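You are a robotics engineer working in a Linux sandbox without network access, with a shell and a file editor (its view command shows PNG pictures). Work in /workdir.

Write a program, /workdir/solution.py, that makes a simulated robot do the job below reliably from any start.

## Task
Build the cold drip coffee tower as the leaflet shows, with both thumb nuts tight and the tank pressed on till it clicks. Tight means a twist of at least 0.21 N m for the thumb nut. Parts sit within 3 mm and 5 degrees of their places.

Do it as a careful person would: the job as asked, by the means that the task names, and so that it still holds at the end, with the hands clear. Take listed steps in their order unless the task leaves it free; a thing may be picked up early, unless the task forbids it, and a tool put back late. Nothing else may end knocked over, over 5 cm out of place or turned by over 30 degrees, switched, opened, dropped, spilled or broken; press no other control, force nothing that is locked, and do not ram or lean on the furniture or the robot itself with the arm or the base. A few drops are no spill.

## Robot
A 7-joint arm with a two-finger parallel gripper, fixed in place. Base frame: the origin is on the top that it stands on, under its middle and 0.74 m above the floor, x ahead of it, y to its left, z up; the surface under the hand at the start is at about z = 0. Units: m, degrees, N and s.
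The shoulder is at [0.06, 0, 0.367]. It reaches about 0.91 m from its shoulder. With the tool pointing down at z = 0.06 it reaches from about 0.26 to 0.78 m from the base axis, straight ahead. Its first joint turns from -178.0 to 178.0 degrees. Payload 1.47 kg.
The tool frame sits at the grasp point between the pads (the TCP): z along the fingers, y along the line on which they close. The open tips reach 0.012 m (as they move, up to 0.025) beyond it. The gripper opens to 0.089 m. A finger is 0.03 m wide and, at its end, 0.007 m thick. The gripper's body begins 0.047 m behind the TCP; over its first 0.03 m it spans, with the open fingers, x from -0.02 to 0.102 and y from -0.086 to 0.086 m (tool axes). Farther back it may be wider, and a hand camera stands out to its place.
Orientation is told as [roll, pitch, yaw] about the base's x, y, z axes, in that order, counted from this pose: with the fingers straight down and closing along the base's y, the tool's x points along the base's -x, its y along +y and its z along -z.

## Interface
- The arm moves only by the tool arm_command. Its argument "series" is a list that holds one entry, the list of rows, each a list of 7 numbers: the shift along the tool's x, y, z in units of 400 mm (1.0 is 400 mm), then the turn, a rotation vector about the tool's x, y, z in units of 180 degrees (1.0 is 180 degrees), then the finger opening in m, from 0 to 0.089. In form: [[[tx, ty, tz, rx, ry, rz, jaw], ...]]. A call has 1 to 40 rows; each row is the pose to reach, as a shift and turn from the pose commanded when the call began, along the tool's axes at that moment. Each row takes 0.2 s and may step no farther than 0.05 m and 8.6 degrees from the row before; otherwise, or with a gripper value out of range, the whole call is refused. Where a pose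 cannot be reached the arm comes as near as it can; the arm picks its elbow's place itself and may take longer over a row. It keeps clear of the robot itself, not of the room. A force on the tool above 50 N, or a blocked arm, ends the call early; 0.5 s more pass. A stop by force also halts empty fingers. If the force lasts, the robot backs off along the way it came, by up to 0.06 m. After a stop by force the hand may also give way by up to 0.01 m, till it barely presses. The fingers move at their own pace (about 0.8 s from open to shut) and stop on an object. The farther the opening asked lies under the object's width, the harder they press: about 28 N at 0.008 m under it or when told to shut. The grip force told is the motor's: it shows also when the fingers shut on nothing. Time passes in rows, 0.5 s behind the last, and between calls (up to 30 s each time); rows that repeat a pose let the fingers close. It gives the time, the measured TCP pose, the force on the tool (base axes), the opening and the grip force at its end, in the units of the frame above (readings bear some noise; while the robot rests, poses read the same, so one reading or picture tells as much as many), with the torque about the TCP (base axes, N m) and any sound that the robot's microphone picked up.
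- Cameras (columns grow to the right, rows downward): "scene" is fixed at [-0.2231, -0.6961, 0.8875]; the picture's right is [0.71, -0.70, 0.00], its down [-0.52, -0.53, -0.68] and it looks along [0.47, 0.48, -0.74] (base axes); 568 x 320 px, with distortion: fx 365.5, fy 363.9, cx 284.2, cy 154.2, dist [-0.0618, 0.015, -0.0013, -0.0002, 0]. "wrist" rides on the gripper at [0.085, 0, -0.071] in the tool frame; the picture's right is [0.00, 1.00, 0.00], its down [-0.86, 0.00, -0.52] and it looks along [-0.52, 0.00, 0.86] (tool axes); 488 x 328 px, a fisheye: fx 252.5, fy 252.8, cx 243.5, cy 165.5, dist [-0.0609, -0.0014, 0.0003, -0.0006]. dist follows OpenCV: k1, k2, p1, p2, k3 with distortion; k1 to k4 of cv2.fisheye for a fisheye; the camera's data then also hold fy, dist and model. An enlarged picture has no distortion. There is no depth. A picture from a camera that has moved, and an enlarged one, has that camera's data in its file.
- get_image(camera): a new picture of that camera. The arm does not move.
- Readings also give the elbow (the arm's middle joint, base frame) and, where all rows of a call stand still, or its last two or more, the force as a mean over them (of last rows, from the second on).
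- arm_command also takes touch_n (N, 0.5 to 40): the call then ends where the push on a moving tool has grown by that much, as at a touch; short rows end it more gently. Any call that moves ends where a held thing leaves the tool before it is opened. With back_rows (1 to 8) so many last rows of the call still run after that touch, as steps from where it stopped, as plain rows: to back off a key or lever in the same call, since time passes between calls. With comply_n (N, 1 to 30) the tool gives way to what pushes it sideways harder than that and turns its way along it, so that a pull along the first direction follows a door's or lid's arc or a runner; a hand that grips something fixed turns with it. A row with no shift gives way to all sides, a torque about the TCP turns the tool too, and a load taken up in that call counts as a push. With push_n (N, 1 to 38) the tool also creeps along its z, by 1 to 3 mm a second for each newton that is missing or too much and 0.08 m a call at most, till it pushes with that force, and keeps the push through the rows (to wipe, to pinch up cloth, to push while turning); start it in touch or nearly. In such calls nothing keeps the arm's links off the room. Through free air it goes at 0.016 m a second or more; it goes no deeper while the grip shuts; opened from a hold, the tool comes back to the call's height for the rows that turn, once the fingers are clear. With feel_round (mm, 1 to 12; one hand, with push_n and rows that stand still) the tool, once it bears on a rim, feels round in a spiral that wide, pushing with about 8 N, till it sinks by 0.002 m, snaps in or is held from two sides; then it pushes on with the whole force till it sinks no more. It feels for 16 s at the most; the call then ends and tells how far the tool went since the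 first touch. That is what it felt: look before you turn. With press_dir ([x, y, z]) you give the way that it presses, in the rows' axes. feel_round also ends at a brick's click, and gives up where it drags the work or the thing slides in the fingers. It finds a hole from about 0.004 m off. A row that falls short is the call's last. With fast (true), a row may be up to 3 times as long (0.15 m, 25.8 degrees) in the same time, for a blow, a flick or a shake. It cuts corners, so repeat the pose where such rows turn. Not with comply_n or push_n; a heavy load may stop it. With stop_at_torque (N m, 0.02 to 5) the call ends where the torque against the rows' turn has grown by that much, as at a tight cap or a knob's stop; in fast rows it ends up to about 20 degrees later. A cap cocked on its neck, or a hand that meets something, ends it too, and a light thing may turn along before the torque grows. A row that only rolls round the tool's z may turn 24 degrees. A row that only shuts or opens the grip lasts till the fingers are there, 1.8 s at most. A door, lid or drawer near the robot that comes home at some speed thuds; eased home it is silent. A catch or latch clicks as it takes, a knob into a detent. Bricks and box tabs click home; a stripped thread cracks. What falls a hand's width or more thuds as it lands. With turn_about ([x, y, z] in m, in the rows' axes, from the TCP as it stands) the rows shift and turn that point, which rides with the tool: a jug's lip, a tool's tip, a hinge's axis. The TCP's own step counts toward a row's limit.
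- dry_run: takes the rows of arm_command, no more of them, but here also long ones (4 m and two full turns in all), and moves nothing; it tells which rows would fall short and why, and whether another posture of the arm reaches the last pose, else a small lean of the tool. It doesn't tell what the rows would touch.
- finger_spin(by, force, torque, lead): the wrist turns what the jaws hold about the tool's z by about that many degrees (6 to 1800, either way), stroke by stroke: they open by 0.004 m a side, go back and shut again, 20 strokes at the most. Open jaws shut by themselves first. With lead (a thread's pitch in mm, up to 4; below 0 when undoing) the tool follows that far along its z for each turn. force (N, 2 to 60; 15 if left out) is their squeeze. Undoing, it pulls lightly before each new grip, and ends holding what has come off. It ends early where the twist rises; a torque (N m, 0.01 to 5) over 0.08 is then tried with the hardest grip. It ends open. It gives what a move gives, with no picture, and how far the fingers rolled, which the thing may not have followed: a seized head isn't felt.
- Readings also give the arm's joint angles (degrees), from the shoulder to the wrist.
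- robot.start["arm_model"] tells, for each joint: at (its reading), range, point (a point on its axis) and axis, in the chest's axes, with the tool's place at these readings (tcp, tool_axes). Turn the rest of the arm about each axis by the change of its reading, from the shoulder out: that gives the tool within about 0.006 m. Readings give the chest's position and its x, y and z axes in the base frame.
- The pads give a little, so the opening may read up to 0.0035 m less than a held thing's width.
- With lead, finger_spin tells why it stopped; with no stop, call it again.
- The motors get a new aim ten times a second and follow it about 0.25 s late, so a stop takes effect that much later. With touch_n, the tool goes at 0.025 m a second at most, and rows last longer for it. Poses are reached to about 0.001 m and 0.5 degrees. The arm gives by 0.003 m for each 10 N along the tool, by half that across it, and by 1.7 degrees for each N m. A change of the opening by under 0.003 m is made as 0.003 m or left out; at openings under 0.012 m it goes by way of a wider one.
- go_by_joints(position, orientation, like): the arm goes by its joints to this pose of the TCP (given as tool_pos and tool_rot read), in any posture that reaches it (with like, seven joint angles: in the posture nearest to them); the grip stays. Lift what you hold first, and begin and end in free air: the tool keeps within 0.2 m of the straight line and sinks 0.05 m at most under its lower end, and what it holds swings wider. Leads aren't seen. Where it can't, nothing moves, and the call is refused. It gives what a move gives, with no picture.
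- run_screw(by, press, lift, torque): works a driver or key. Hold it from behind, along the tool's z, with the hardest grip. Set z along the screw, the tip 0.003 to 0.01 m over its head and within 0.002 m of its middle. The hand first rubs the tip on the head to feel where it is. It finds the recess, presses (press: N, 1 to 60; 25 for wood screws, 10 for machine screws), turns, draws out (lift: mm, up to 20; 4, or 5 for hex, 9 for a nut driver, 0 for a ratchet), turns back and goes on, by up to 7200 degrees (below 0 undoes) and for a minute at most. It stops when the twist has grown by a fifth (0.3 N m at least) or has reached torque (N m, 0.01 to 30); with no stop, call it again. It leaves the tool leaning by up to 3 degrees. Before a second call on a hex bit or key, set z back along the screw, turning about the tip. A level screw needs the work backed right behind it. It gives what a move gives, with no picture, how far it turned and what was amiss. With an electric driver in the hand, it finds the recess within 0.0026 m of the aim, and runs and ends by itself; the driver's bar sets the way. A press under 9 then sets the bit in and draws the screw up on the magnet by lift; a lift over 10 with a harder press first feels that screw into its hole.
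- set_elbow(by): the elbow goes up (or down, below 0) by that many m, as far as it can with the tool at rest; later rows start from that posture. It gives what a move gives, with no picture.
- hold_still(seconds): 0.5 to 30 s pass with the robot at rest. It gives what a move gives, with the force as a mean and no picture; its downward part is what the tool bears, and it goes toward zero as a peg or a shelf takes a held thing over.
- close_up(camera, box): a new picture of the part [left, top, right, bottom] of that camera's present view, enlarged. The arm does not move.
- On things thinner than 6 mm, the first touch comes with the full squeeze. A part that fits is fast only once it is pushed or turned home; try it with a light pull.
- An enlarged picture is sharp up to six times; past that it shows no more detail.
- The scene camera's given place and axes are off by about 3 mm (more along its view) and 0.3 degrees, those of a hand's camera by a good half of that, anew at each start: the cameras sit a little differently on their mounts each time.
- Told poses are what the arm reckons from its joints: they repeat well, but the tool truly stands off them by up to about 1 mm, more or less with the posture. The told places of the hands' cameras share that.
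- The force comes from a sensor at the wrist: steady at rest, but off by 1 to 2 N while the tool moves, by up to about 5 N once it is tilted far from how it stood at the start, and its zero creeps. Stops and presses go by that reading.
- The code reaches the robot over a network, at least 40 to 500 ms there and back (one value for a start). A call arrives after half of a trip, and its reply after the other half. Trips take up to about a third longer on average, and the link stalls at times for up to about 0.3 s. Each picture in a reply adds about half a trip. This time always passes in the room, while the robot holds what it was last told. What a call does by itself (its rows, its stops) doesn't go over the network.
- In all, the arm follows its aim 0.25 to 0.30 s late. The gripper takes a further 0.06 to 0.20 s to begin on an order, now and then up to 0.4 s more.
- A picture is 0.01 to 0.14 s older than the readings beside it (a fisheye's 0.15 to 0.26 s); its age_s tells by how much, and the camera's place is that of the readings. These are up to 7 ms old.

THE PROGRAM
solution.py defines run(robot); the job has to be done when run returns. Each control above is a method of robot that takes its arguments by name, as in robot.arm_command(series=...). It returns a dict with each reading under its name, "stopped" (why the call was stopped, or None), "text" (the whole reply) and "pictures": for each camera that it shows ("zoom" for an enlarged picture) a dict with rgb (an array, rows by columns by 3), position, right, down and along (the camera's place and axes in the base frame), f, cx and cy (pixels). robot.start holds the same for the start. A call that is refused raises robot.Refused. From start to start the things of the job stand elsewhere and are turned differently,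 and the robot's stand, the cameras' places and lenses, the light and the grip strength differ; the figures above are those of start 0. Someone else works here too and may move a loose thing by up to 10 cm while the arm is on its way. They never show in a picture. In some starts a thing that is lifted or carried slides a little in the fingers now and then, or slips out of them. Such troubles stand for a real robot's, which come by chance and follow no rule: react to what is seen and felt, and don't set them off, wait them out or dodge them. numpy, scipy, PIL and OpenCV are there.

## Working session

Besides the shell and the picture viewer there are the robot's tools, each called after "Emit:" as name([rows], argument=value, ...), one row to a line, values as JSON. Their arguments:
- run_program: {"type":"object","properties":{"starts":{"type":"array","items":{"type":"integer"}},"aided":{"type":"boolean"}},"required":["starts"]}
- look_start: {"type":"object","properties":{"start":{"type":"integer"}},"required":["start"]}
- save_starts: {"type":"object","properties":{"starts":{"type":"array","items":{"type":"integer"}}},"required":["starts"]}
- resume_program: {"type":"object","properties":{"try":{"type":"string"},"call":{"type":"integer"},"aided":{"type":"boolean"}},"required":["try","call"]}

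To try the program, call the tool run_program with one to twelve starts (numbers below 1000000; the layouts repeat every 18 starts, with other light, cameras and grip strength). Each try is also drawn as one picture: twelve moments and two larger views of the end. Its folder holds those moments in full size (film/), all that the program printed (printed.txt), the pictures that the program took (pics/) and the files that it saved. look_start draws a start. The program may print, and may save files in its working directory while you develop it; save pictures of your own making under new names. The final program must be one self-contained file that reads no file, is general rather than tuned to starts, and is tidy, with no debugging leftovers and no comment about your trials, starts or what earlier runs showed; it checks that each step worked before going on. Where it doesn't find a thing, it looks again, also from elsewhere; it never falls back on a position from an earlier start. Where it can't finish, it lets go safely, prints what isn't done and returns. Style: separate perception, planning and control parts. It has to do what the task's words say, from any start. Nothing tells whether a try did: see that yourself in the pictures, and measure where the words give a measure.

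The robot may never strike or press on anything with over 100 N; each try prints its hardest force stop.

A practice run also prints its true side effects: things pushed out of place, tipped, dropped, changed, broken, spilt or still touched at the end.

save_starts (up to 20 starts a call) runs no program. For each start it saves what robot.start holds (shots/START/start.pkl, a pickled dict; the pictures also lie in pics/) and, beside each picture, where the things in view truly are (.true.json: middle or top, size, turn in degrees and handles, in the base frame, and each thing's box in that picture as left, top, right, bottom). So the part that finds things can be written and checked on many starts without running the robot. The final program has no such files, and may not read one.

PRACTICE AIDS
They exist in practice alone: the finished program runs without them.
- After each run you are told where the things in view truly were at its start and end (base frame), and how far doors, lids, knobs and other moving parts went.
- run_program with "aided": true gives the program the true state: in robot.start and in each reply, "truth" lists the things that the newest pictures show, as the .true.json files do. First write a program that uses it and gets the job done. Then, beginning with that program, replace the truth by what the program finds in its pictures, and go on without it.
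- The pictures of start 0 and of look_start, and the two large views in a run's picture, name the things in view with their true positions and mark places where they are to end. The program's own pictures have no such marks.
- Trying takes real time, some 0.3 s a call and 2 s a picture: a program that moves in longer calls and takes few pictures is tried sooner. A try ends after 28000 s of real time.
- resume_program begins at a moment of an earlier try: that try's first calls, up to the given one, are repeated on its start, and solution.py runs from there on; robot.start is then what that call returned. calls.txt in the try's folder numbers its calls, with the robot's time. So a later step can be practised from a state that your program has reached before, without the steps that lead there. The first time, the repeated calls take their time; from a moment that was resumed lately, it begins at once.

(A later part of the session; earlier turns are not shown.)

```bash
cd /workdir && cat src/20_parts.py src/50_plan.py
```

```text
# ======================================================================================
# Models: the parts. Each part's frame sits in the middle of its foot, with z up as built in.
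# ======================================================================================

PLATE_TOP, ROD_X, ROD_TOP = 0.022, 0.07, 0.243


@dataclass(frozen=True, eq=False)
class Hold:
    """A way to hold a part: the part's width between the pads, and the tool's pose in the part's frame.

    Pads that meet the part askew turn it flat against them as they shut; then the tool's pose becomes squared."""
    width: float
    tool: np.ndarray
    squared: np.ndarray = None

    @property
    def shut(self):
        return self if self.squared is None else Hold(self.width, self.squared)


def tip_hold(width, level, pitch=0.0):
    """The pads reach down to level; pitched, they hold near their low corner."""
    aside = 0.007 * np.clip(pitch / 20, -1, 1)
    rise = (0.0155 - abs(aside)) * abs(np.sin(np.radians(pitch)))
    axes = tool_axes(0, pitch)
    return Hold(width, pose(Z * (level + rise) - axes @ (-aside, 0, finger_reach(width)), axes))


def mid_hold(width, level, pitch):
    """The middle of the pads lies on the part's axis at level."""
    return Hold(width, pose(Z * level, tool_axes(0, pitch)))


def rim_hold(width, radius, yaw=0.0, roll=0.0):
    """The pads hold a shelf's ring down to its underside, radius away from its middle."""
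    pinch, reach = heading(yaw + 90) * radius + Z * 0.005, finger_reach(width) - 0.004 - 0.00015 * abs(roll)
    return Hold(width, *(pose(pinch - axes[:, 2] * reach, axes) for axes in (tool_axes(yaw, 0, roll), tool_axes(yaw))))


@dataclass(eq=False)
class Kind:
    """Fitting holds serve to build the part in; fetching holds only to bring it to a better place.

    Marks are rims that show in pictures but take up no room of their own."""
    name: str
    solids: list
    marks: list = ()
    fitting: list = ()
    fetching: list = ()
    round: bool = True
    reversible: bool = False
    rolls: bool = False

    @cached_property
    def height(self):
        return max(s.top for s in (*self.solids, *self.marks))

    @cached_property
    def radius(self):
        return max(np.hypot(*s.skin(0.05)[:, :2].T).max() for s in self.solids)

    @property
    def edge_step(self):
        return np.clip(max(max(s.half[:-1]) for s in self.solids) / 12, 0.0012, 0.008)

    @property
    def clear(self):
        return any(s.material == "glass" for s in self.solids)

    @cached_property
    def profile(self):
        """The corners of a round part's section, about its middle."""
        return np.array([(side * s.half[0], s.at[2, 3] + end * s.half[1] - self.height / 2)
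                         for s in self.solids for side in (-1, 1) for end in (-1, 1)])

    @cached_property
    def stances(self):
        """The tilts at which it can rest on a level top; upright first."""
        tilts = [0]
        if self.round:
            hull = ConvexHull(self.profile)
            for (a, b), (out, up, offset) in zip(self.profile[hull.simplices], hull.equations):
                steady = a @ (b - a) < 0 < b @ (b - a) and np.linalg.norm(b - a) > 0.6 * -offset
                if steady and out > -0.01 and up > -0.99 and not (self.reversible and up > 0.99):
                    tilts.append(round(np.degrees(np.arctan2(abs(out), -up))))
        return tilts

    def resting(self, tilt):
        """Its pose at that tilt on a level top, with its middle over the origin."""
        if not tilt:
            return np.eye(4)
        axes = turn(Y, tilt)
        return pose(-Z * (self.profile @ axes[2, ::2]).min() - axes[:, 2] * self.height / 2, axes)


def stack(*steps):
    """Cylinders on top of each other, each given by its radius, the level of its top and its material."""
    levels = [0.0] + [step[1] for step in steps]
    return [cylinder(radius, levels[k:k + 2], material=material) for k, (radius, _, material) in enumerate(steps)]


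def rims(radius, *levels, x=0.0):
    return [cylinder(radius, (level, level), x, material="rim") for level in levels]


def upright(width, level):
    return [tip_hold(width, level, pitch) for pitch in (0, -12, 12, -22, 22)]


def leaning(width, level):
    return [tip_hold(width, level, pitch) for pitch in (-12, 12, -22, 22, -32, 32)]


def crosswise(width, level):
    """Holds for a part that lies on its side: the pads stay clear of the top under it."""
    holds = []
    for pitch in (-45, -35, 55, 65, 75, 90, -90):
        axes = tool_axes(0, pitch)
        depth = finger_reach(width) * abs(axes[0, 2]) + 0.0155 * abs(axes[0, 0])
        back = max(0, depth + 0.002 - width / 2) * np.sign(axes[0, 2])
        holds.append(Hold(width, pose((-back, 0, level), axes)))
    return holds


def shelf(name, bore, fitting):
    thick = (0, 0.01)
    solids = [box((-ROD_X, ROD_X), (-0.014, 0.014), thick, "walnut"), cylinder(0.029, thick, material="walnut")]
    return Kind(name, solids + [cylinder(0.014, thick, x, material="walnut") for x in (-ROD_X, ROD_X)],
                rims(bore, *thick) + rims(0.0046, *thick, x=-ROD_X) + rims(0.0046, *thick, x=ROD_X), fitting,
                round=False, reversible=True)


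def sleeve(name, length, fitting, fetching):
    return Kind(name, stack((0.0104, length, "walnut")), rims(0.005, 0, length), fitting, fetching,
                reversible=True, rolls=True)


LEAFLET_FOOT = Kind("leaflet", [box((-0.21, 0.21), (-0.0965, 0.0965), (0, 0.002), "anything")], round=False)
LEAFLET = Kind("leaflet", [Solid(pose((0, -0.0215, 0.133), turn(X, -30)), (0.21, 0.001, 0.15))], round=False)
LEAFLET_PROP = [box((-0.21, 0.21), (-0.0965 + 0.577 * top, 0.097), (0, top)) for top in (0.01, 0.05, 0.11, 0.17)]
PEG_BOARD = Kind("peg board", [box((-0.125, 0.125), (-0.055, 0.055), (0, 0.01), "beech")], round=False)
PEGS = [cylinder(0.004, (0.01, 0.026), x, 0.032) for x in (-0.105, -0.035, 0.035, 0.105)]
RACK = Kind("shelf rest", [box((-0.09, 0.09), (-0.07, 0.07), (0, 0.008), "wood")]
            + [box((x - 0.004, x + 0.004), (-0.06, 0.06), (0.008, 0.02)) for x in (-0.056, 0.056)], round=False)
BASE = Kind("base", [box((-0.1, 0.1), (-0.056, 0.056), (0.002, PLATE_TOP - 0.0015), "walnut")]
            + [cylinder(0.004, (PLATE_TOP, ROD_TOP - 0.0013), x) for x in (-ROD_X, ROD_X)],
            rims(0.0339, 0.0275) + rims(0.03, 0.0275) + rims(0.003, ROD_TOP, x=-ROD_X) + rims(0.003, ROD_TOP, x=ROD_X),
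            round=False)
ROD = Kind("rod", [cylinder(0.004, (0.17, 0.2215)), cylinder(0.004, (0.2215, ROD_TOP - 0.0013), material="white")],
           rims(0.003, ROD_TOP))
RODS = Kind("rods", *([s.moved(pose(X * x)) for x in (-ROD_X, ROD_X) for s in group] for group in (ROD.solids, ROD.marks)),
            round=False)
LONG_SLEEVE = sleeve("long sleeve", 0.105, [mid_hold(0.021, 0.085, -45), mid_hold(0.021, 0.085, -55)],
                     [tip_hold(0.021, 0.075)] + crosswise(0.021, 0.075))
SHORT_SLEEVE = sleeve("short sleeve", 0.075, [tip_hold(0.021, 0.052), mid_hold(0.021, 0.06, -45)],
                      leaning(0.021, 0.045) + crosswise(0.021, 0.055))
WIDE_SHELF = shelf("wide-hole shelf", 0.0205, [rim_hold(0.0155, side * 0.0213, roll=roll)
                                               for roll in (0, 8, -8, 15, -15, 22, -22, 30, -30) for side in (1, -1)])
SMALL_SHELF = shelf("small-hole shelf", 0.0105, [rim_hold(0.058, 0, yaw) for yaw in (0, 15, -15)])
CARAFE = Kind("carafe", [cylinder(0.0262, (0, 0.0026), material="glass", sharp=()),
                         cylinder(0.0279, (0.0026, 0.045), material="glass", sharp=(-1,)),
                         cylinder(0.0232, (0.045, 0.0741), material="glass", sharp=(1,))],
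              rims(0.0216, 0.0749) + rims(0.0256, 0.0036),
              upright(0.056, 0.03), leaning(0.056, 0.03) + crosswise(0.056, 0.035))
CUP = Kind("grounds cup", stack((0.0193, 0.028, "amber"), (0.0254, 0.0395, "brass"), (0.0194, 0.066, "amber")),
           rims(0.0166, 0.066), upright(0.039, 0.041), leaning(0.039, 0.04) + crosswise(0.051, 0.035))
FILTER = Kind("stem filter", stack((0.0154, 0.003, "white"), (0.0024, 0.065, None), (0.0069, 0.075, "black")),
              rims(0.0057, 0.076), upright(0.014, 0.0645), leaning(0.014, 0.06) + crosswise(0.014, 0.069))
COLLAR = Kind("collar", stack((0.012, 0.008, "black")), rims(0.0053, 0, 0.008),
              upright(0.024, 0.0015), leaning(0.024, 0.001), reversible=True)
NUT = Kind("thumb nut", stack((0.0088, 0.005, "brass"), (0.0147, 0.015, "brass")), rims(0.005, 0, 0.015),
           [tip_hold(0.03, 0.004)], leaning(0.03, 0.003))
VALVE = Kind("drip valve", stack((0.0096, 0.02, "brass"), (0.0177, 0.031, "brass"), (0.0057, 0.039, "brass")),
             rims(0.0046, 0.04), upright(0.036, 0.0215), leaning(0.036, 0.015) + crosswise(0.036, 0.025))
TANK = Kind("tank", stack((0.02, 0.012, "black"), (0.028, 0.08, "glass")), rims(0.0065, 0, 0.012) + rims(0.0252, 0.08),
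            upright(0.056, 0.04)[:3], leaning(0.056, 0.04) + crosswise(0.056, 0.05), rolls=True)
LID = Kind("lid", stack((0.0247, 0.005, None), (0.029, 0.0097, "walnut"), (0.0089, 0.0265, "walnut")),
           rims(0.028, 0.011) + rims(0.007, 0.029), upright(0.018, 0.013), leaning(0.018, 0.0125))
SOMETHING = Kind("something", stack((0.014, 0.01, "anything")))


@dataclass(eq=False)
class Step:
    """A step of the leaflet: a part goes onto its mate, at x along and level over the mate's foot.

    It meets the mate depth above its seat. A part that has to be fastened first comes to rest proud of its seat."""
    kind: Kind
    mate: Kind
    level: float
    depth: float
    x: float = 0.0
    proud: float = 0.0

    def seat(self, mate):
        return pose(apply(mate.at, (self.x, 0, mate.kind.height / 2)) + Z * (self.level - mate.kind.height / 2),
                    turn(Z, bearing(mate.at[:3, 0])))


def on_rods(kind, level, proud=0.0):
    return [Step(kind, BASE, level, ROD_TOP - level, x, proud) for x in (-ROD_X, ROD_X)]


STEPS = [*on_rods(LONG_SLEEVE, PLATE_TOP),
         Step(CARAFE, BASE, PLATE_TOP, 0.006),
         Step(WIDE_SHELF, BASE, 0.127, ROD_TOP - 0.127),
         Step(CUP, WIDE_SHELF, -0.018, 0.028),
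         Step(FILTER, CUP, 0.004, 0.062),
         *on_rods(SHORT_SLEEVE, 0.137),
         Step(SMALL_SHELF, BASE, 0.212, ROD_TOP - 0.212),
         *on_rods(COLLAR, 0.222),
         *on_rods(NUT, 0.230, proud=0.007),
         Step(VALVE, SMALL_SHELF, -0.01, 0.02),
         Step(TANK, VALVE, 0.031, 0.009, proud=0.003),
         Step(LID, TANK, 0.075, 0.005)]
PARTS = [step.kind for step in STEPS]


@dataclass(eq=False)
class Thing:
    kind: Kind
    at: np.ndarray

    @property
    def solids(self):
        return [s.moved(self.at) for s in self.kind.solids]

    @property
    def middle(self):
        return apply(self.at, Z * self.kind.height / 2)

    @property
    def tilt(self):
        return angle_between(self.at[:3, 2], Z)

    def skin(self, step):
        return np.vstack([s.skin(step) for s in self.solids])

    def moved(self, T):
        return Thing(self.kind, T @ self.at)


@dataclass
class World:
    """What is known of the room. Boards are low and may carry parts; fixtures are all else that stands there.

    Up to the level unknown, anything may stand anywhere on the table."""
    table: Solid
    unknown: float = 0.27
    fixtures: list = field(default_factory=list)
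    boards: list = field(default_factory=list)
    base: Thing = None
    loose: list = field(default_factory=list)
    built: list = field(default_factory=list)

    def standing(self, without=None):
        things = [t for t in [self.base] + self.loose + self.built if t is not None and t is not without]
        return self.fixtures + [s for thing in things for s in thing.solids]

    def solids(self, without=None):
        depth, width, _ = self.table.half
        walls = [box((depth, depth + 1), (-2, 2), (0, 3)), box((-2, 2), (width, width + 1), (0, 3)),
                 box((-2, 2), (-width - 1, -width), (0, 3))]
        return [wall.moved(self.table.at) for wall in walls] + self.standing(without)

    def shunned(self):
        """What the arm keeps away from on its longer ways."""
        return self.solids() + [self.table.grown(0, self.unknown)]

    def board_solids(self):
        solids = [s for board in self.boards for s in board.solids]
        return solids + [peg.moved(board.at) for board in self.boards if board.kind is PEG_BOARD for peg in PEGS]

    def ground(self, points):
        """The level at which a part rests over each point."""
        level = np.zeros(points.shape[:-1])
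        for board in self.boards:
            over = (np.abs(apply(inverse(board.at), points)[..., :2]) < board.kind.solids[0].half[:2]).all(-1)
            level = np.where(over, board.kind.height, level)
        return level

    def mate(self, step):
        return next(thing for thing in [self.base] + self.built if thing.kind is step.mate)

    def missing(self):
        """The kinds of the parts whose whereabouts are not known."""
        kinds = list(PARTS)
        for thing in self.built + self.loose:
            if thing.kind in kinds:
                kinds.remove(thing.kind)
        return kinds

    def move_tower(self, at):
        """Puts the base at a new pose, with all that is built on it."""
        change = at @ inverse(self.base.at)
        for thing in [self.base] + self.built:
            thing.at = change @ thing.at


# ======================================================================================
# Planning: postures, ways and grasps
# ======================================================================================

TOWER_TOP, SPOT_TOP = ROD_TOP + 0.03, 0.12


def clearance(points, solids, radii=0.0, enough=0.06):
    """The least distance from the points (or balls) to the solids, counted up to enough."""
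    middle = (points.min(0) + points.max(0)) / 2
    spread = np.linalg.norm(points - middle, axis=1).max() + np.max(radii)
    near = [s for s in solids if s.distance(middle) < spread + enough]
    return min([enough] + [(s.distance(points) - radii).min() for s in near])


def along(poses, step):
    """Poses at most step apart on the straight legs between the given ones."""
    yield poses[0]
    for A, B in zip(poses, poses[1:]):
        count = max(1, int(np.ceil(gap(A, B)[0] / step)))
        for k in range(count):
            yield between(A, B, (k + 1) / count)


def load_points(kind, hold):
    """Points on the hand and on the part that it holds, in the tool's frame."""
    return np.vstack([hand_points(hold.width)[::3], Thing(kind, inverse(hold.tool)).skin(0.008)])


@dataclass
class Way:
    """Straight legs from a pose in free air, reached with joints, down to where the hand has a part at pose at."""
    joints: np.ndarray
    poses: list
    at: np.ndarray
    jaw: float
    room: float


@dataclass
class Move:
    """How thing is taken, and the free spot where it is set down if it cannot go straight to its seat."""
    thing: Thing
    hold: Hold
    pick: Way
    spot: np.ndarray = None


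class Planner:
    ARM_ROOM, TRAVEL_ROOM, HAND_ROOM, AMPLE_ROOM, OWN_ROOM = 0.022, 0.028, 0.0025, 0.008, 0.009

    def __init__(self, kinematics, world):
        self.kinematics, self.world = kinematics, world

    def arm_margin(self, joints, solids, own_room=ARM_ROOM):
        """How much more room the arm's links have than they need."""
        if not self.kinematics.allows(joints):
            return -1.0
        centres, radii = self.kinematics.balls(joints)
        folded = np.linalg.norm(centres[:2, None] - centres[10:], axis=2) - radii[:2, None] - radii[10:]
        own = min(clearance(centres, POLE, radii), clearance(centres[10:], STAND, radii[10:]), folded.min())
        return min(clearance(centres, solids + [self.world.table], radii) - self.ARM_ROOM, own - own_room)

    def hand_margin(self, tool, points, solids):
        return clearance(apply(tool, points), solids + STAND + POLE + [self.world.table]) - self.TRAVEL_ROOM

    def posture(self, target, points):
        """Joint angles that put the tool at target in free air, or None."""
        solids = self.world.shunned()
        if self.hand_margin(target, points, solids) < 0:
            return None
        return next((q for q in self.kinematics.postures(target) if self.arm_margin(q, solids) > 0.003), None)

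    def vantage(self, point, level, spin=0, screens=()):
        """Joint angles at which the camera, level high, looks at point past the screens; None if there are none.

        The hand's turn is near spin, counted from the camera standing outward."""
        pitches = (15, 0, 30, -12, 42)
        turns = sorted(range(-135, 136, 45), key=lambda other: abs(other - spin))
        for spin, pitch in sorted(itertools.product(turns, pitches),
                                  key=lambda pair: turns.index(pair[0]) + 1.5 * pitches.index(pair[1])):
            axes = tool_axes(bearing(point - SHOULDER) + 180 + spin, pitch)
            sight = axes @ CAMERA[:3, 2]
            eye = point + sight * (level - point[2]) / sight[2]
            if not hidden(point, eye, screens):
                joints = self.posture(pose(eye - axes @ CAMERA[:3, 3], axes), hand_points(OPEN)[::3])
                if joints is not None and -42 < joints[1] and abs(joints[2]) < 50:
                    return joints
        return None

    def can_shift(self, joints, target, points):
        """Whether the tool can go a short way straight to target."""
        joints, solids = self.kinematics.solve(target, joints), self.world.solids()
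        return self.arm_margin(joints, solids, 0.012) > 0 and self.hand_margin(target, points, solids) > -0.018

    def follow(self, poses, solids):
        """Joint angles at the first pose from which the arm can follow the straight legs, or None."""
        for start in self.kinematics.postures(poses[0]):
            joints = start
            for k, stop in enumerate(along(poses, 0.05)):
                before, joints = joints, self.kinematics.solve(stop, joints)
                if self.arm_margin(joints, solids, 0.012 if k else 0.025) < 0 or np.abs(joints - before).max() > 90:
                    break
            else:
                return start
        return None

    def _rises(self, joints):
        """The same posture, and postures higher up and nearer to the middle of the reach."""
        yield joints
        tool = self.kinematics.forward(joints)
        outward = (tool[:3, 3] - SHOULDER) * (1, 1, 0)
        inward = unit(outward) * np.clip(np.linalg.norm(outward), 0.33, 0.55) - outward
        for level, share in ((0.22, 0), (0.32, 0), (0.42, 0), (0.42, 1), (0.52, 1)):
            if level > tool[2, 3] + 0.03:
                raised = self.kinematics.solve(shifted(tool, Z * (level - tool[2, 3]) + share * inward), joints)
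                if raised is not None:
                    yield raised
        if abs(joints[2]) > 20:
            yield np.array([joints[0], 0, joints[2], 102, 0, 78, joints[6]])
        for spread in (0, -25, 25):
            yield np.array([joints[0] + joints[2] + spread, 0, 0, 102, 0, 78, joints[6]])

    def _chain(self, stops, points, leeway):
        """The shortest chain of stops from the first to the last that leaves enough room; None if there is none."""
        solids, last = self.world.shunned(), len(stops) - 1

        def margins(joints):
            return leeway + np.array([self.arm_margin(joints, solids),
                                      self.hand_margin(self.kinematics.forward(joints), points, solids)])

        first_lack, last_lack = (np.maximum(0.002 - margins(end), 0) for end in (stops[0], stops[last]))
        free = {k for k in range(1, last) if margins(stops[k]).min() > 0} | {last}

        def passable(a, b):
            count = int(np.ceil(np.abs((stops[b] - stops[a]) * (1, 1, 1, 1, 0.5, 0.5, 0.3)).max() / 2.5)) + 1
            for share in sorted(np.linspace(0, 1, count + 1)[1:], key=lambda s: abs(s - 0.5)):
                excused = np.maximum(first_lack * (a == 0) * (1 - share ** 2),
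                                     last_lack * (b == last) * (1 - (1 - share) ** 2))
                if (margins(stops[a] + share * (stops[b] - stops[a])) + excused).min() < 0:
                    return False
            return True

        queue, reached = [(0.0, [0])], set()
        while queue:
            cost, path = heapq.heappop(queue)
            if path[-1] in reached or len(path) > 1 and not passable(*path[-2:]):
                continue
            if path[-1] == last:
                return [stops[k] for k in path[1:]]
            reached.add(path[-1])
            for k in free - reached:
                heapq.heappush(queue, (cost + 40 + np.abs(stops[k] - stops[path[-1]])[:6].max(), path + [k]))
        return None

    def route(self, start, goal, points):
        """Postures to pass on the way from start to goal; the joints move evenly from each to the next."""
        stops = list(self._rises(start)) + list(self._rises(goal))[::-1]
        chance = np.random.default_rng(0)
        for leeway, count in (((0, 0), 0), ((0.005, 0.012), 0), ((0.005, 0.012), 100)):
            detours = [stops[k] + chance.normal(size=7) * chance.uniform(4, 20) for k in chance.integers(len(stops), size=count)]
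            chain = self._chain(stops[:1] + detours + stops[1:], points, np.array(leeway))
            if chain:
                return chain
        raise Trouble("there is no free way for the arm")

    def way(self, thing, at, hold, rises):
        """The way down to a hand that takes or leaves thing at the pose at; None if it is barred.

        Rises are the way's corners as seen from its end."""
        tool, part = at @ hold.tool, Thing(thing.kind, at)
        poses = [shifted(tool, rise) for rise in rises[::-1]] + [tool]
        lowest = apply(tool, hand_points(hold.width))[:, 2].min()
        others = [s for s in self.world.solids(without=thing) + self.world.board_solids() if s.top > lowest - 0.0003]
        if lowest < 0.0005:
            return None
        for spare in (0.018, 0.012, 0.007):
            jaw = round(min(OPEN, hold.width + spare), 3)
            points = np.vstack([hand_points(jaw), finger_points(hold.width)])
            if clearance(apply(tool, points), STAND + POLE) < self.OWN_ROOM:
                continue
            room = min(clearance(apply(T, points), others) for T in along([shifted(tool, rises[0]), tool], 0.03))
            if room > self.AMPLE_ROOM or room > self.HAND_ROOM and spare < 0.01:
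                break
        else:
            return None
        if clearance(apply(tool, palm_points()), part.solids) < 0.004:
            return None
        load = part.skin(0.006)
        for T in along(poses, 0.03):
            hand = apply(T, hand_points(jaw))
            if (clearance(hand, others) < self.HAND_ROOM or clearance(hand, STAND + POLE) < self.OWN_ROOM
                    or clearance(load + T[:3, 3] - tool[:3, 3], STAND) < 0.003):
                return None
        joints = self.follow(poses, others)
        return None if joints is None else Way(joints, poses, at, jaw, room)

    def _best(self, ways, enough=4):
        """The roomiest of the first few ways that are not barred."""
        found = []
        for way in ways:
            if way is not None:
                found.append(way)
                if way.room > 2 * self.AMPLE_ROOM or len(found) == enough:
                    break
        return max(found, key=lambda way: way.room, default=None)

    def _turns(self, thing, hold):
        """The poses of the part that look alike; those come first that put the hand's camera outward."""
        step = 15 if thing.kind.round else 180
        alike = [thing.at]
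        if thing.kind.reversible:
            alike.append(thing.at @ pose(Z * thing.kind.height, turn(X, 180)))
        options = []
        for at in alike:
            if abs(at[2, 2]) < 0.95 and thing.kind.round:
                level = unit(np.cross(Z, at[:3, 2]))
                at = pose(at[:3, 3], np.column_stack([np.cross(level, at[:3, 2]), level, at[:3, 2]]))
            options += [at @ pose(axes=turn(Z, spin)) for spin in range(0, 360, step)]
        outward = unit((thing.middle - SHOULDER) * (1, 1, 0))
        tools = [(at, at @ hold.tool) for at in options]
        tools = [(at, tool) for at, tool in tools if tool[2, 2] < -0.15 and abs(tool[2, 1]) < 0.55]
        return [at for at, tool in sorted(tools, key=lambda pair: -pair[1][:3, 0] @ outward)]

    def pick(self, thing, hold):
        outward = unit((thing.middle - SHOULDER) * (1, 1, 0))
        rolled = abs(hold.tool[2, 1]) > 0.05
        outs = (0.03, 0.08) if rolled or STAND[0].distance(thing.middle) < 0.16 else (0,)
        return self._best(self.way(thing, at, hold, [Z * 0.018, Z * 0.04 + 0.03 * outward * rolled, Z * 0.12 + out * outward])
                          for at in self._turns(thing, hold) for out in outs)

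    def place(self, thing, goal, hold, top):
        """The way down to goal; at its start the part's foot hangs at the level top at least."""
        rise = max(0.05, top - goal[2, 3])
        return self._best(self.way(thing, at, hold, [Z * rise]) for at in self._turns(Thing(thing.kind, goal), hold))

    def free_spots(self, thing, tilt):
        """Poses at that tilt on the table, with room round them and in easy reach; roomy ones near thing come first."""
        world = self.world
        spots = ground_grid((-0.6, -0.7), (0.7, 0.7), 0.04).reshape(-1, 3).astype(float)
        others = world.solids(without=thing) + world.board_solids() + STAND
        room = np.min([s.distance(spots + Z * s.at[2, 3].clip(0, 0.08)) - 0.03 * (s.top > 0.15) for s in others], axis=0)
        room -= max(thing.kind.radius, thing.kind.height / 2 * bool(tilt))
        inside = (np.abs(apply(inverse(world.table.at), spots)[:, :2]) < np.array(world.table.half[:2]) - 0.08).all(1)
        reach = np.linalg.norm((spots - SHOULDER)[:, :2], axis=1)
        cost = np.linalg.norm(spots - thing.middle, axis=1) * 0.05 - np.minimum(room, 0.09)
        good = inside & (reach > 0.3) & (reach < 0.6) & (room > 0.025)
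        return [pose(spot, turn(Z, bearing(spot - SHOULDER) + spin)) @ thing.kind.resting(tilt)
                for spot in spots[good][np.argsort(cost[good])][:10] for spin in ((0, 180, 90, -90) if tilt else (90,))]

    def spot_for(self, thing, hold, later=(), tilt=0):
        """A free spot where thing can be set down with hold, and be taken again with one of the later holds."""
        for spot in self.free_spots(thing, tilt):
            if self.place(thing, spot, hold, SPOT_TOP):
                at, thing.at = thing.at, spot
                good = not later or any(self.pick(thing, other) for other in later)
                thing.at = at
                if good:
                    return spot
        return None

    def _aside(self, thing, later=()):
        """A move that stands thing up on a free spot, or failing that, lays it where it can be stood up."""
        kind = thing.kind
        stance = min(kind.stances, key=lambda tilt: abs(tilt - thing.tilt))
        for tilt, wanted in ((0, later), (stance, [hold for hold in kind.fetching if hold.tool[2, 2] < -0.5]))[:1 + bool(stance)]:
            for hold in (*kind.fitting, *kind.fetching):
                pick = self.pick(thing, hold)
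                spot = pick and self.spot_for(thing, hold.shut, wanted, tilt)
                if spot is not None:
                    return Move(thing, hold, pick, spot)
        return None

    def move(self, things, seat):
        """The next move that brings one of the things to seat: straight, by way of a free spot, or by clearing the way."""
        kind = things[0].kind
        holds = []
        for hold in kind.fitting:
            if self.place(things[0], seat, hold.shut, TOWER_TOP):
                holds.append(hold)
                for thing in things:
                    pick = self.pick(thing, hold)
                    if pick:
                        return Move(thing, hold, pick)
        if not holds:
            raise Trouble(f"the hand cannot bring the {kind.name} to its place")
        neighbours = sorted(set(self.world.loose) - set(things), key=lambda t: np.linalg.norm(t.middle - things[0].middle))
        moves = itertools.chain((self._aside(thing, holds) for thing in things),
                                (self._aside(t) for t in neighbours if np.linalg.norm(t.middle - things[0].middle) < 0.13))
        move = next(filter(None, moves), None)
        if move is None:
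            raise Trouble(f"the hand cannot get at the {kind.name}")
        return move
```

```bash
cd /workdir && cat src/30_view.py src/32_fit.py src/40_camera.py
```

```text
# ======================================================================================
# Perception: pictures
# ======================================================================================

class View:
    """A picture with its camera. For the wrist camera, opening tells where the fingers hide the view.

    Load are the solids of a part in the hand. Free, if set, marks the pixels that known things don't account for."""

    def __init__(self, picture, opening=None):
        self.rgb = picture["rgb"]
        self.size = np.array(self.rgb.shape[1::-1])
        self.focal = np.array([picture["f"], picture.get("fy", picture["f"])])
        self.centre = np.array([picture["cx"], picture["cy"]])
        self.lens, self.bend = picture.get("model"), picture.get("dist")
        axes = np.column_stack([picture["right"], picture["down"], picture["along"]])
        self.told = pose(picture["position"], Rotation.from_matrix(axes).as_matrix())
        self.at = self.told
        self.opening, self.load, self.tint, self.free = opening, [], None, None

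    def mount(self, error):
        """Puts the camera where it truly sits; error is its pose in the frame that the robot tells."""
        self.at = self.told @ error
        return self

    @cached_property
    def levels(self):
        """Log brightness, in which shade changes differences little."""
        return np.log(self.rgb.astype(np.float32) + 6)

    @cached_property
    def materials(self):
        return materials(self, self.tint)

    @property
    def tool(self):
        return self.told @ inverse(CAMERA)

    @property
    def eye(self):
        return self.at[:3, 3]

    def project(self, points):
        p = (points - self.eye) @ self.at[:3, :3]
        if self.lens == "fisheye":
            r = np.hypot(p[..., 0], p[..., 1]) + 1e-9
            t = np.arctan2(r, p[..., 2])
            k, t2 = self.bend, np.minimum(t * t, 2.0)
            xy = p[..., :2] * (t * (1 + t2 * (k[0] + t2 * (k[1] + t2 * (k[2] + t2 * k[3])))) / r)[..., None]
        else:
            xy = p[..., :2] / np.maximum(p[..., 2:], 1e-4)
            if self.bend is not None:
                r2 = np.minimum((xy * xy).sum(-1, keepdims=True), 4.0)
                xy = xy * (1 + r2 * (self.bend[0] + r2 * self.bend[1]))
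        return self.centre + self.focal * xy

    def sample(self, image, pixels):
        """The image's values at these pixels, zero outside."""
        flat = np.clip(pixels.reshape(-1, 2), -10, 4000).astype(np.float32)
        padded = np.zeros((-(-len(flat) // 1024) * 1024, 2), np.float32)
        padded[:len(flat)] = flat
        values = cv2.remap(image, padded.reshape(-1, 1024, 2), None, cv2.INTER_LINEAR)
        return values.reshape(len(padded), -1)[:len(flat)].reshape(pixels.shape[:-1] + image.shape[2:])

    def paint(self, mask, solids, value):
        for solid in solids:
            points = solid.skin(np.clip(max(solid.half[:2]) / 3, 0.004, 0.02))
            points = points[(points - self.eye) @ self.at[:3, 2] > 0.01]
            if len(points) > 2:
                outline = cv2.convexHull(np.rint(8 * np.clip(self.project(points), -3000, 3000)).astype(np.int32))
                cv2.fillConvexPoly(mask, outline, value, shift=3)

    @cached_property
    def hand(self):
        """The hand's solids that may stand in the picture."""
        solids = [] if self.opening is None else finger_solids(self.opening) + palm_solids()[:1]
        return [s.moved(self.tool) for s in solids]

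    def inside(self, points):
        pixels = self.project(points)
        inside = ((pixels > 2) & (pixels < self.size - 3)).all(-1) & (unit(points - self.eye) @ self.at[:3, 2] > 0.53)
        return inside if self.free is None or not pixels.size else inside & (self.sample(self.free, pixels) > 0.5)

    def open_pixels(self):
        """1 where the picture shows the room, 0 where the hand or the lens's rim is."""
        mask = np.ones(self.rgb.shape[:2], np.uint8)
        if self.lens == "fisheye":
            rows, columns = np.indices(mask.shape)
            mask[np.hypot(columns - self.centre[0], rows - self.centre[1]) > 0.96 * self.focal[0]] = 0
        if self.opening is not None:
            self.paint(mask, self.hand, 0)
            rim = 2 * int(0.012 * self.focal[0]) + 1
            mask = cv2.erode(mask, np.ones((rim, rim), np.uint8))
        return mask.astype(np.float32)


def ramp(value, low, high):
    return np.clip((value - low) / (high - low), 0, 1).astype(np.float32)


def ground_grid(low, high, step, height=0.0):
    """Points of a level grid, indexed by x and then y."""
    xs, ys = np.meshgrid(np.arange(low[0], high[0], step), np.arange(low[1], high[1], step), indexing="ij")
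    return np.dstack([xs, ys, np.full_like(xs, height)]).astype(np.float32)


def find_table(views):
    """The blue table top as a box whose x axis points away from its open side."""
    cell, half = 0.01, (0.395, 0.6, 0.02)
    grid = ground_grid((-1.4, -1.4), (1.405, 1.405), cell)
    blue, seen = np.zeros((2,) + grid.shape[:2], np.float32)
    for view in views:
        red, green, blue_part = np.moveaxis(cv2.blur(view.rgb, (3, 3)).astype(np.float32) + 4, 2, 0)
        like_top = (blue_part > 1.22 * red) & (green > 1.08 * red) & (blue_part > 1.06 * green) & (blue_part > 60)
        pixels, free = view.project(grid), view.open_pixels()
        view.paint(free, STAND + [s.grown(0.01, 0) for s in POLE[:1]], 0)
        ahead = (grid - view.eye) @ view.at[:3, 2] > 0
        blue += view.sample(like_top * free, pixels) * ahead
        seen += view.sample(free, pixels) * ahead
    votes = np.where((blue > 0.7) & (blue > 0.3 * seen), 1, -0.3 * np.minimum(seen, 1)).astype(np.float32)

    def placed(yaw):
        """The most votes that a table turned by yaw collects, and its pose there."""
        axes = turn(Z, yaw)
        cells = np.moveaxis((grid @ axes.T - grid[0, 0])[..., :2] / cell, 2, 0)
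        sums = ndimage.uniform_filter(ndimage.map_coordinates(votes, cells, order=1),
                                      [2 * int(side / cell) + 1 for side in half[:2]], mode="constant")
        middle = axes @ grid[np.unravel_index(sums.argmax(), sums.shape)]
        return sums.max(), pose(middle - Z * half[2], turn(Z, yaw + 180 * (axes[:, 0] @ middle < 0)))

    rough = max(range(0, 180, 5), key=lambda yaw: placed(yaw)[0])
    share, at = max(map(placed, rough + np.arange(-4, 4.1, 0.5)), key=lambda found: found[0])
    if share < 0.1:
        raise Trouble("the table is not in view")
    return Solid(at, half)



# ======================================================================================
# Perception: fitting a part's model to the edges in pictures
# ======================================================================================

# How far a thing is likely to be from where it is expected: along three axes (m) and about them (degrees).
SHIFTED = (0.003, 0.003, 0.0007, 0, 0, 2.5)
PROPPED = (0.003, 0.003, 0.001, 5, 5, 5)
GRIPPED = (0.001, 0.001, 0.0002, 0, 0, 1.5)
HELD = (0.0008, 0.0008, 0.0008, 0, 0, 0)
SLID = (0.005, 0.0002, 0.005, 0, 5, 0)
SEATED = (0.0012, 0.0012, 0.0008, 0, 0, 0.6)


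@dataclass
class Edges:
    """Points on a thing's edges in one view. Normals lie square to the line of sight and point outward."""
    points: np.ndarray
    tangents: np.ndarray
    normals: np.ndarray
    materials: np.ndarray
    outer: np.ndarray


def visible_edges(thing, view, screens=()):
    """The edges of thing that neither it, nor the hand, nor the screening solids hide."""
    solids = thing.solids
    bodies = [s.grown(-0.0003, 0.0002) for s in solids]
    found = []
    for k, solid in enumerate(solids + [mark.moved(thing.at) for mark in thing.kind.marks]):
        points, tangents, outer = solid.edges(view.eye, thing.kind.edge_step)
        seen, outer = view.inside(points), outer & (solid.material != "rim")
        for body in bodies[:k] + bodies[k + 1:]:
            entry = body.entry(view.eye, points)
            if body.material != "glass":
                seen &= entry > (0.994 if solid.material == "rim" else 1.0)
            if body.material == solid.material:
                outer &= np.isinf(entry)
        normals = unit(np.cross(tangents, points - view.eye))
        normals *= np.sign(((points - solid.at[:3, 3]) * normals).sum(1, keepdims=True) + 1e-12)
        found.append([column[seen] for column in (points, tangents, normals, np.full(len(points), solid.material), outer)])
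    columns = [np.concatenate(column) for column in zip(*found)]
    seen = np.ones(len(columns[0]), bool)
    for screen in [s.grown(0.0008, 0.0008) for s in view.hand + view.load] + [s for s in screens if s.material != "glass"]:
        seen &= screen.entry(view.eye, columns[0]) > 1
    return Edges(*(column[seen] for column in columns))


def colour_response(view, edges, offsets):
    """Along each outline point's normal: how well the part's material ends there."""
    span = max(2, int(round(0.006 / (offsets[1] - offsets[0]))))
    wider = np.linspace(-1, 1, len(offsets) + 2 * span) * (offsets[-1] + span * (offsets[1] - offsets[0]))
    pixels = view.project(edges.points[:, None] + edges.normals[:, None] * wider[:, None])
    like, used = np.zeros(pixels.shape[:2], np.float32), np.zeros(len(pixels), bool)
    for material in set(edges.materials[edges.outer]) & set(view.materials):
        rows = edges.outer & (edges.materials == material)
        like[rows], used[rows] = view.sample(view.materials[material], pixels[rows]), True
    step = np.r_[np.ones(span), 0, -np.ones(span)] / span
    return ndimage.correlate1d(like, step, axis=1)[:, span:-span].clip(0), used


def edge_response(view, edges, offsets):
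    """Along each point's normal: how clearly an edge runs there."""
    distance = np.linalg.norm(edges.points - view.eye, axis=1).mean()
    blur = max(offsets[1] - offsets[0], distance / view.focal[0])
    across = edges.points[:, None] + edges.normals[:, None] * offsets[:, None]
    levels = sum(view.sample(view.levels, view.project(across + edges.tangents[:, None] * blur * k))
                 for k in (-1.5, -0.5, 0.5, 1.5)) / 4
    sigma = blur / (offsets[1] - offsets[0])
    slope = ndimage.gaussian_filter1d(levels, sigma, axis=1, order=1, mode="nearest") * sigma * 2.5
    strength = np.linalg.norm(slope + 0.8 * (slope - slope.mean(2, keepdims=True)), axis=2)
    crest = strength / (ndimage.maximum_filter1d(strength, 2 * int(2 * sigma + 0.5) + 1, axis=1) + 1e-6)
    return strength ** 2 / (strength ** 2 + 0.07 ** 2) * crest ** 4, np.ones(len(strength), bool)


def climb(responses, offsets, rates, slack):
    """The small motion that brings the edges onto the best responses, and the mean response there.

    Rates tell how each point moves along its normal with each freedom; slack is how far each is likely to go."""
    reach, rows, rates = offsets[-1], np.arange(len(rates)), rates * slack
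    spacing = offsets[1] - offsets[0]

    def worth(motions, blur):
        smooth = np.pad(ndimage.gaussian_filter1d(responses, blur, axis=1), ((0, 0), (1, 1)))
        columns = np.rint((motions @ rates.T + reach) / spacing).astype(int).clip(-1, len(offsets)) + 1
        return smooth[rows, columns].mean(1) * np.exp(-0.02 * (motions ** 2).sum(1))

    spread = np.minimum(1.2, 0.7 * reach / (np.abs(rates).max(0) + 1e-9))
    trials = np.random.default_rng(0).normal(size=(500, len(slack))) * spread * np.linspace(0, 1, 500)[:, None] ** 0.5
    motions = trials[np.argsort(-worth(trials, 2.5))[:5]]
    for motion in motions:
        for window in np.array([4, 3, 3, 2, 2, 1.5, 1.5, 1.2]) * spacing:
            near = responses * np.exp(-0.5 * ((offsets - (rates @ motion)[:, None]) / window) ** 2)
            peak = near.max(1)
            weights = peak ** 2 / window ** 2 / 4
            wanted = near ** 2 @ offsets / ((near ** 2).sum(1) + 1e-12)
            motion[:] = np.linalg.solve(rates.T * weights @ rates + np.eye(len(slack)), rates.T @ (weights * wanted))
    scores = worth(motions, 0.8)
    return motions[scores.argmax()] * slack, scores.max()


def nudged(T, frame, motion):
    """T after a small motion (shift, then rotation vector) along and about the axes of frame."""
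    return frame @ pose(motion[:3], Rotation.from_rotvec(motion[3:]).as_matrix()) @ inverse(frame) @ T


def edge_rates(edges, frame):
    arms = np.cross(edges.points - frame[:3, 3], edges.normals)
    return np.hstack([edges.normals @ frame[:3, :3], arms @ frame[:3, :3]])


def fit(thing, views, slack, reaches, respond=edge_response, screens=(), frame=None):
    """The thing moved to where it matches the views best, and how well it matches (0 to 1).

    Slack (three in m, three in degrees) counts along the axes of frame: by default the base's, at the thing."""
    slack = np.array(slack) * (1, 1, 1, *np.radians([1, 1, 1])) + 1e-7
    score = 0.0
    for reach in reaches:
        offsets, about = np.linspace(-reach, reach, 41), pose(thing.middle) if frame is None else frame
        responses, rates = [], []
        for view in views:
            edges = visible_edges(thing, view, screens)
            if len(edges.points) > 5:
                response, used = respond(view, edges, offsets)
                responses.append(response[used])
                rates.append(edge_rates(edges, about)[used])
        if sum(map(len, rates)) < 12:
            return thing, 0.0
        motion, score = climb(np.vstack(responses), offsets, np.vstack(rates), slack)
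        thing = Thing(thing.kind, nudged(thing.at, about, motion))
    return thing, score


def calibrate(base, looks):
    """The wrist camera's mounting error and the base's pose, from looks (lists of views) from several sides."""
    error, likely = np.eye(4), np.r_[[0.0017] * 3, [0.003] * 3, 0.01, 0.01, 0.0007, 0.001, 0.001, 0.05]
    total = np.zeros(12)
    for reaches, slack in (((0.007, 0.003), 0.003), ((0.002, 0.001), 0.001), ((0.001,), 0.0005)):
        rates, wanted = [], []
        for views in looks:
            views = [view.mount(error) for view in views]
            seen, score = fit(base, views, (slack,) * 3 + (150 * slack,) * 3, reaches)
            for view in views:
                edges = visible_edges(base, view)
                weights = score / (0.0003 + 0.001 * np.linalg.norm(edges.points - view.eye, axis=1))
                rates.append(np.hstack([-edge_rates(edges, view.at), edge_rates(edges, base.at)]) * weights[:, None])
                moved = apply(seen.at @ inverse(base.at), edges.points) - edges.points
                wanted.append((moved * edges.normals).sum(1) * weights)
        rates, wanted = np.vstack(rates), np.concatenate(wanted)
        step = least_squares(lambda p: np.r_[rates @ p - wanted, (total + p) / likely], np.zeros(12),
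                             loss="soft_l1", x_scale=likely).x
        total += step
        error, base = nudged(error, error, step[:6]), Thing(base.kind, nudged(base.at, base.at, step[6:]))
    return error, Thing(base.kind, pose(base.at[:3, 3], turn(Z, bearing(base.at[:3, 0]))))


def colour_share(thing, views, screens=()):
    """How well the colours of thing end at its outline (0 to 1)."""
    shares = [np.zeros(1)]
    for view in views:
        edges = visible_edges(thing, view, screens)
        if len(edges.points) > 5:
            response, used = colour_response(view, edges, np.linspace(-0.001, 0.001, 5))
            shares.append(response[used, 2])
    return np.concatenate(shares).mean()


def local_fit(thing, views, slack, screens=(), frame=None):
    """The thing fitted to the views, and how well they bear it out; None and 0 if they don't.

    It is tried where it is expected, and where edges or colours farther off draw it."""
    views, reach = [view for view in views if view is not None], 3.5 * max(slack[:3])
    starts = [thing] + [fit(thing, views, slack, (reach, reach / 2.5), respond, screens, frame)[0]
                        for respond in (edge_response, colour_response) if reach > 0.004]
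    fine = np.minimum(slack, (0.0012, 0.0012, 0.0012, 2, 2, 2))
    fits = [fit(start, views, fine, (0.0025, 0.001), edge_response, screens, frame)[0] for start in starts]
    shares = [evidence(seen, views, screens)[0] for seen in fits]
    worths = [(share + 0.5 * colour_share(seen, views, screens)) * (share > convincing(thing.kind) - 0.05)
              for seen, share in zip(fits, shares)]
    return (fits[int(np.argmax(worths))], max(worths)) if max(worths) > 0 else (None, 0.0)


def convincing(kind):
    """The share of its edges that a part shows at least, where it truly is."""
    return 0.47 if kind.clear else 0.7


def evidence(thing, views, screens=()):
    """How well the views show the edges of thing (0 to 1), and the mean length of these edges."""
    found = [(view, visible_edges(thing, view, screens)) for view in views]
    responses = [edge_response(view, edges, np.linspace(-0.002, 0.002, 41))[0][:, 16:25].max(1)
                 for view, edges in found if len(edges.points) > 5]
    if not responses:
        return 0.0, 0.0
    return np.concatenate(responses).mean(), sum(map(len, responses)) * thing.kind.edge_step / len(views)


class Camera:
    """Takes pictures with the wrist camera, and knows how it truly sits on the hand."""

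    def __init__(self, robot, arm):
        self.robot, self.arm = robot, arm
        self.lens = View(robot.start["pictures"]["wrist"])
        self.mount, self.error, self.tint = inverse(arm.at) @ self.lens.told, np.eye(4), None

    def _view(self, picture, load=()):
        view = View(picture, self.arm.opening).mount(self.error)
        view.tint, view.load = self.tint, list(load)
        self.arm.at = view.told @ inverse(self.mount)
        return view

    def learn_tint(self, views):
        self.tint = table_tint(views)
        for view in views:
            view.tint = self.tint

    def whole(self):
        self.arm.rest()
        return self._view(self.robot.get_image(camera="wrist")["pictures"]["wrist"])

    def sees(self, points):
        """Which of the points lie in the present view."""
        self.lens.at = self.arm.at @ self.mount @ self.error
        return self.lens.inside(points)

    def shows_well(self, thing, screens):
        """Whether thing is near, in full view, and seen from above but not straight down."""
        if not self.sees(thing.skin(0.03)).all():
            return False
        sight = thing.middle - self.lens.eye
        hand = [s.moved(self.arm.at).grown(0.006, 0.006) for s in finger_solids(self.arm.opening) + palm_solids()[:1]]
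        return (np.linalg.norm(sight) < 0.45 and angle_between(sight, -Z) > 12 and angle_between(sight, self.lens.at[:3, 2]) < 30
                and not any(hidden(point, self.lens.eye, screens + hand) for point in (thing.middle, thing.at[:3, 3] + Z * 0.004)))

    def zoom(self, points, margin, load=()):
        """An enlarged picture of the points, with a margin round them; None if too few of them are in view."""
        self.arm.rest()
        points = np.atleast_2d(points)
        seen = self.sees(points)
        if seen.mean() < 0.25:
            return None
        pixels = self.lens.project(points[seen])
        rim = margin * self.lens.focal[0] / np.linalg.norm(points[seen] - self.lens.eye, axis=1).min()
        middle, half = (pixels.min(0) + pixels.max(0)) / 2, np.maximum(np.ptp(pixels, axis=0) / 2 + rim, 40)
        corners = np.clip([middle - half, middle + half], 0, self.lens.size)
        return self._view(self.robot.close_up(camera="wrist", box=corners.ravel().tolist())["pictures"]["zoom"], load)
```

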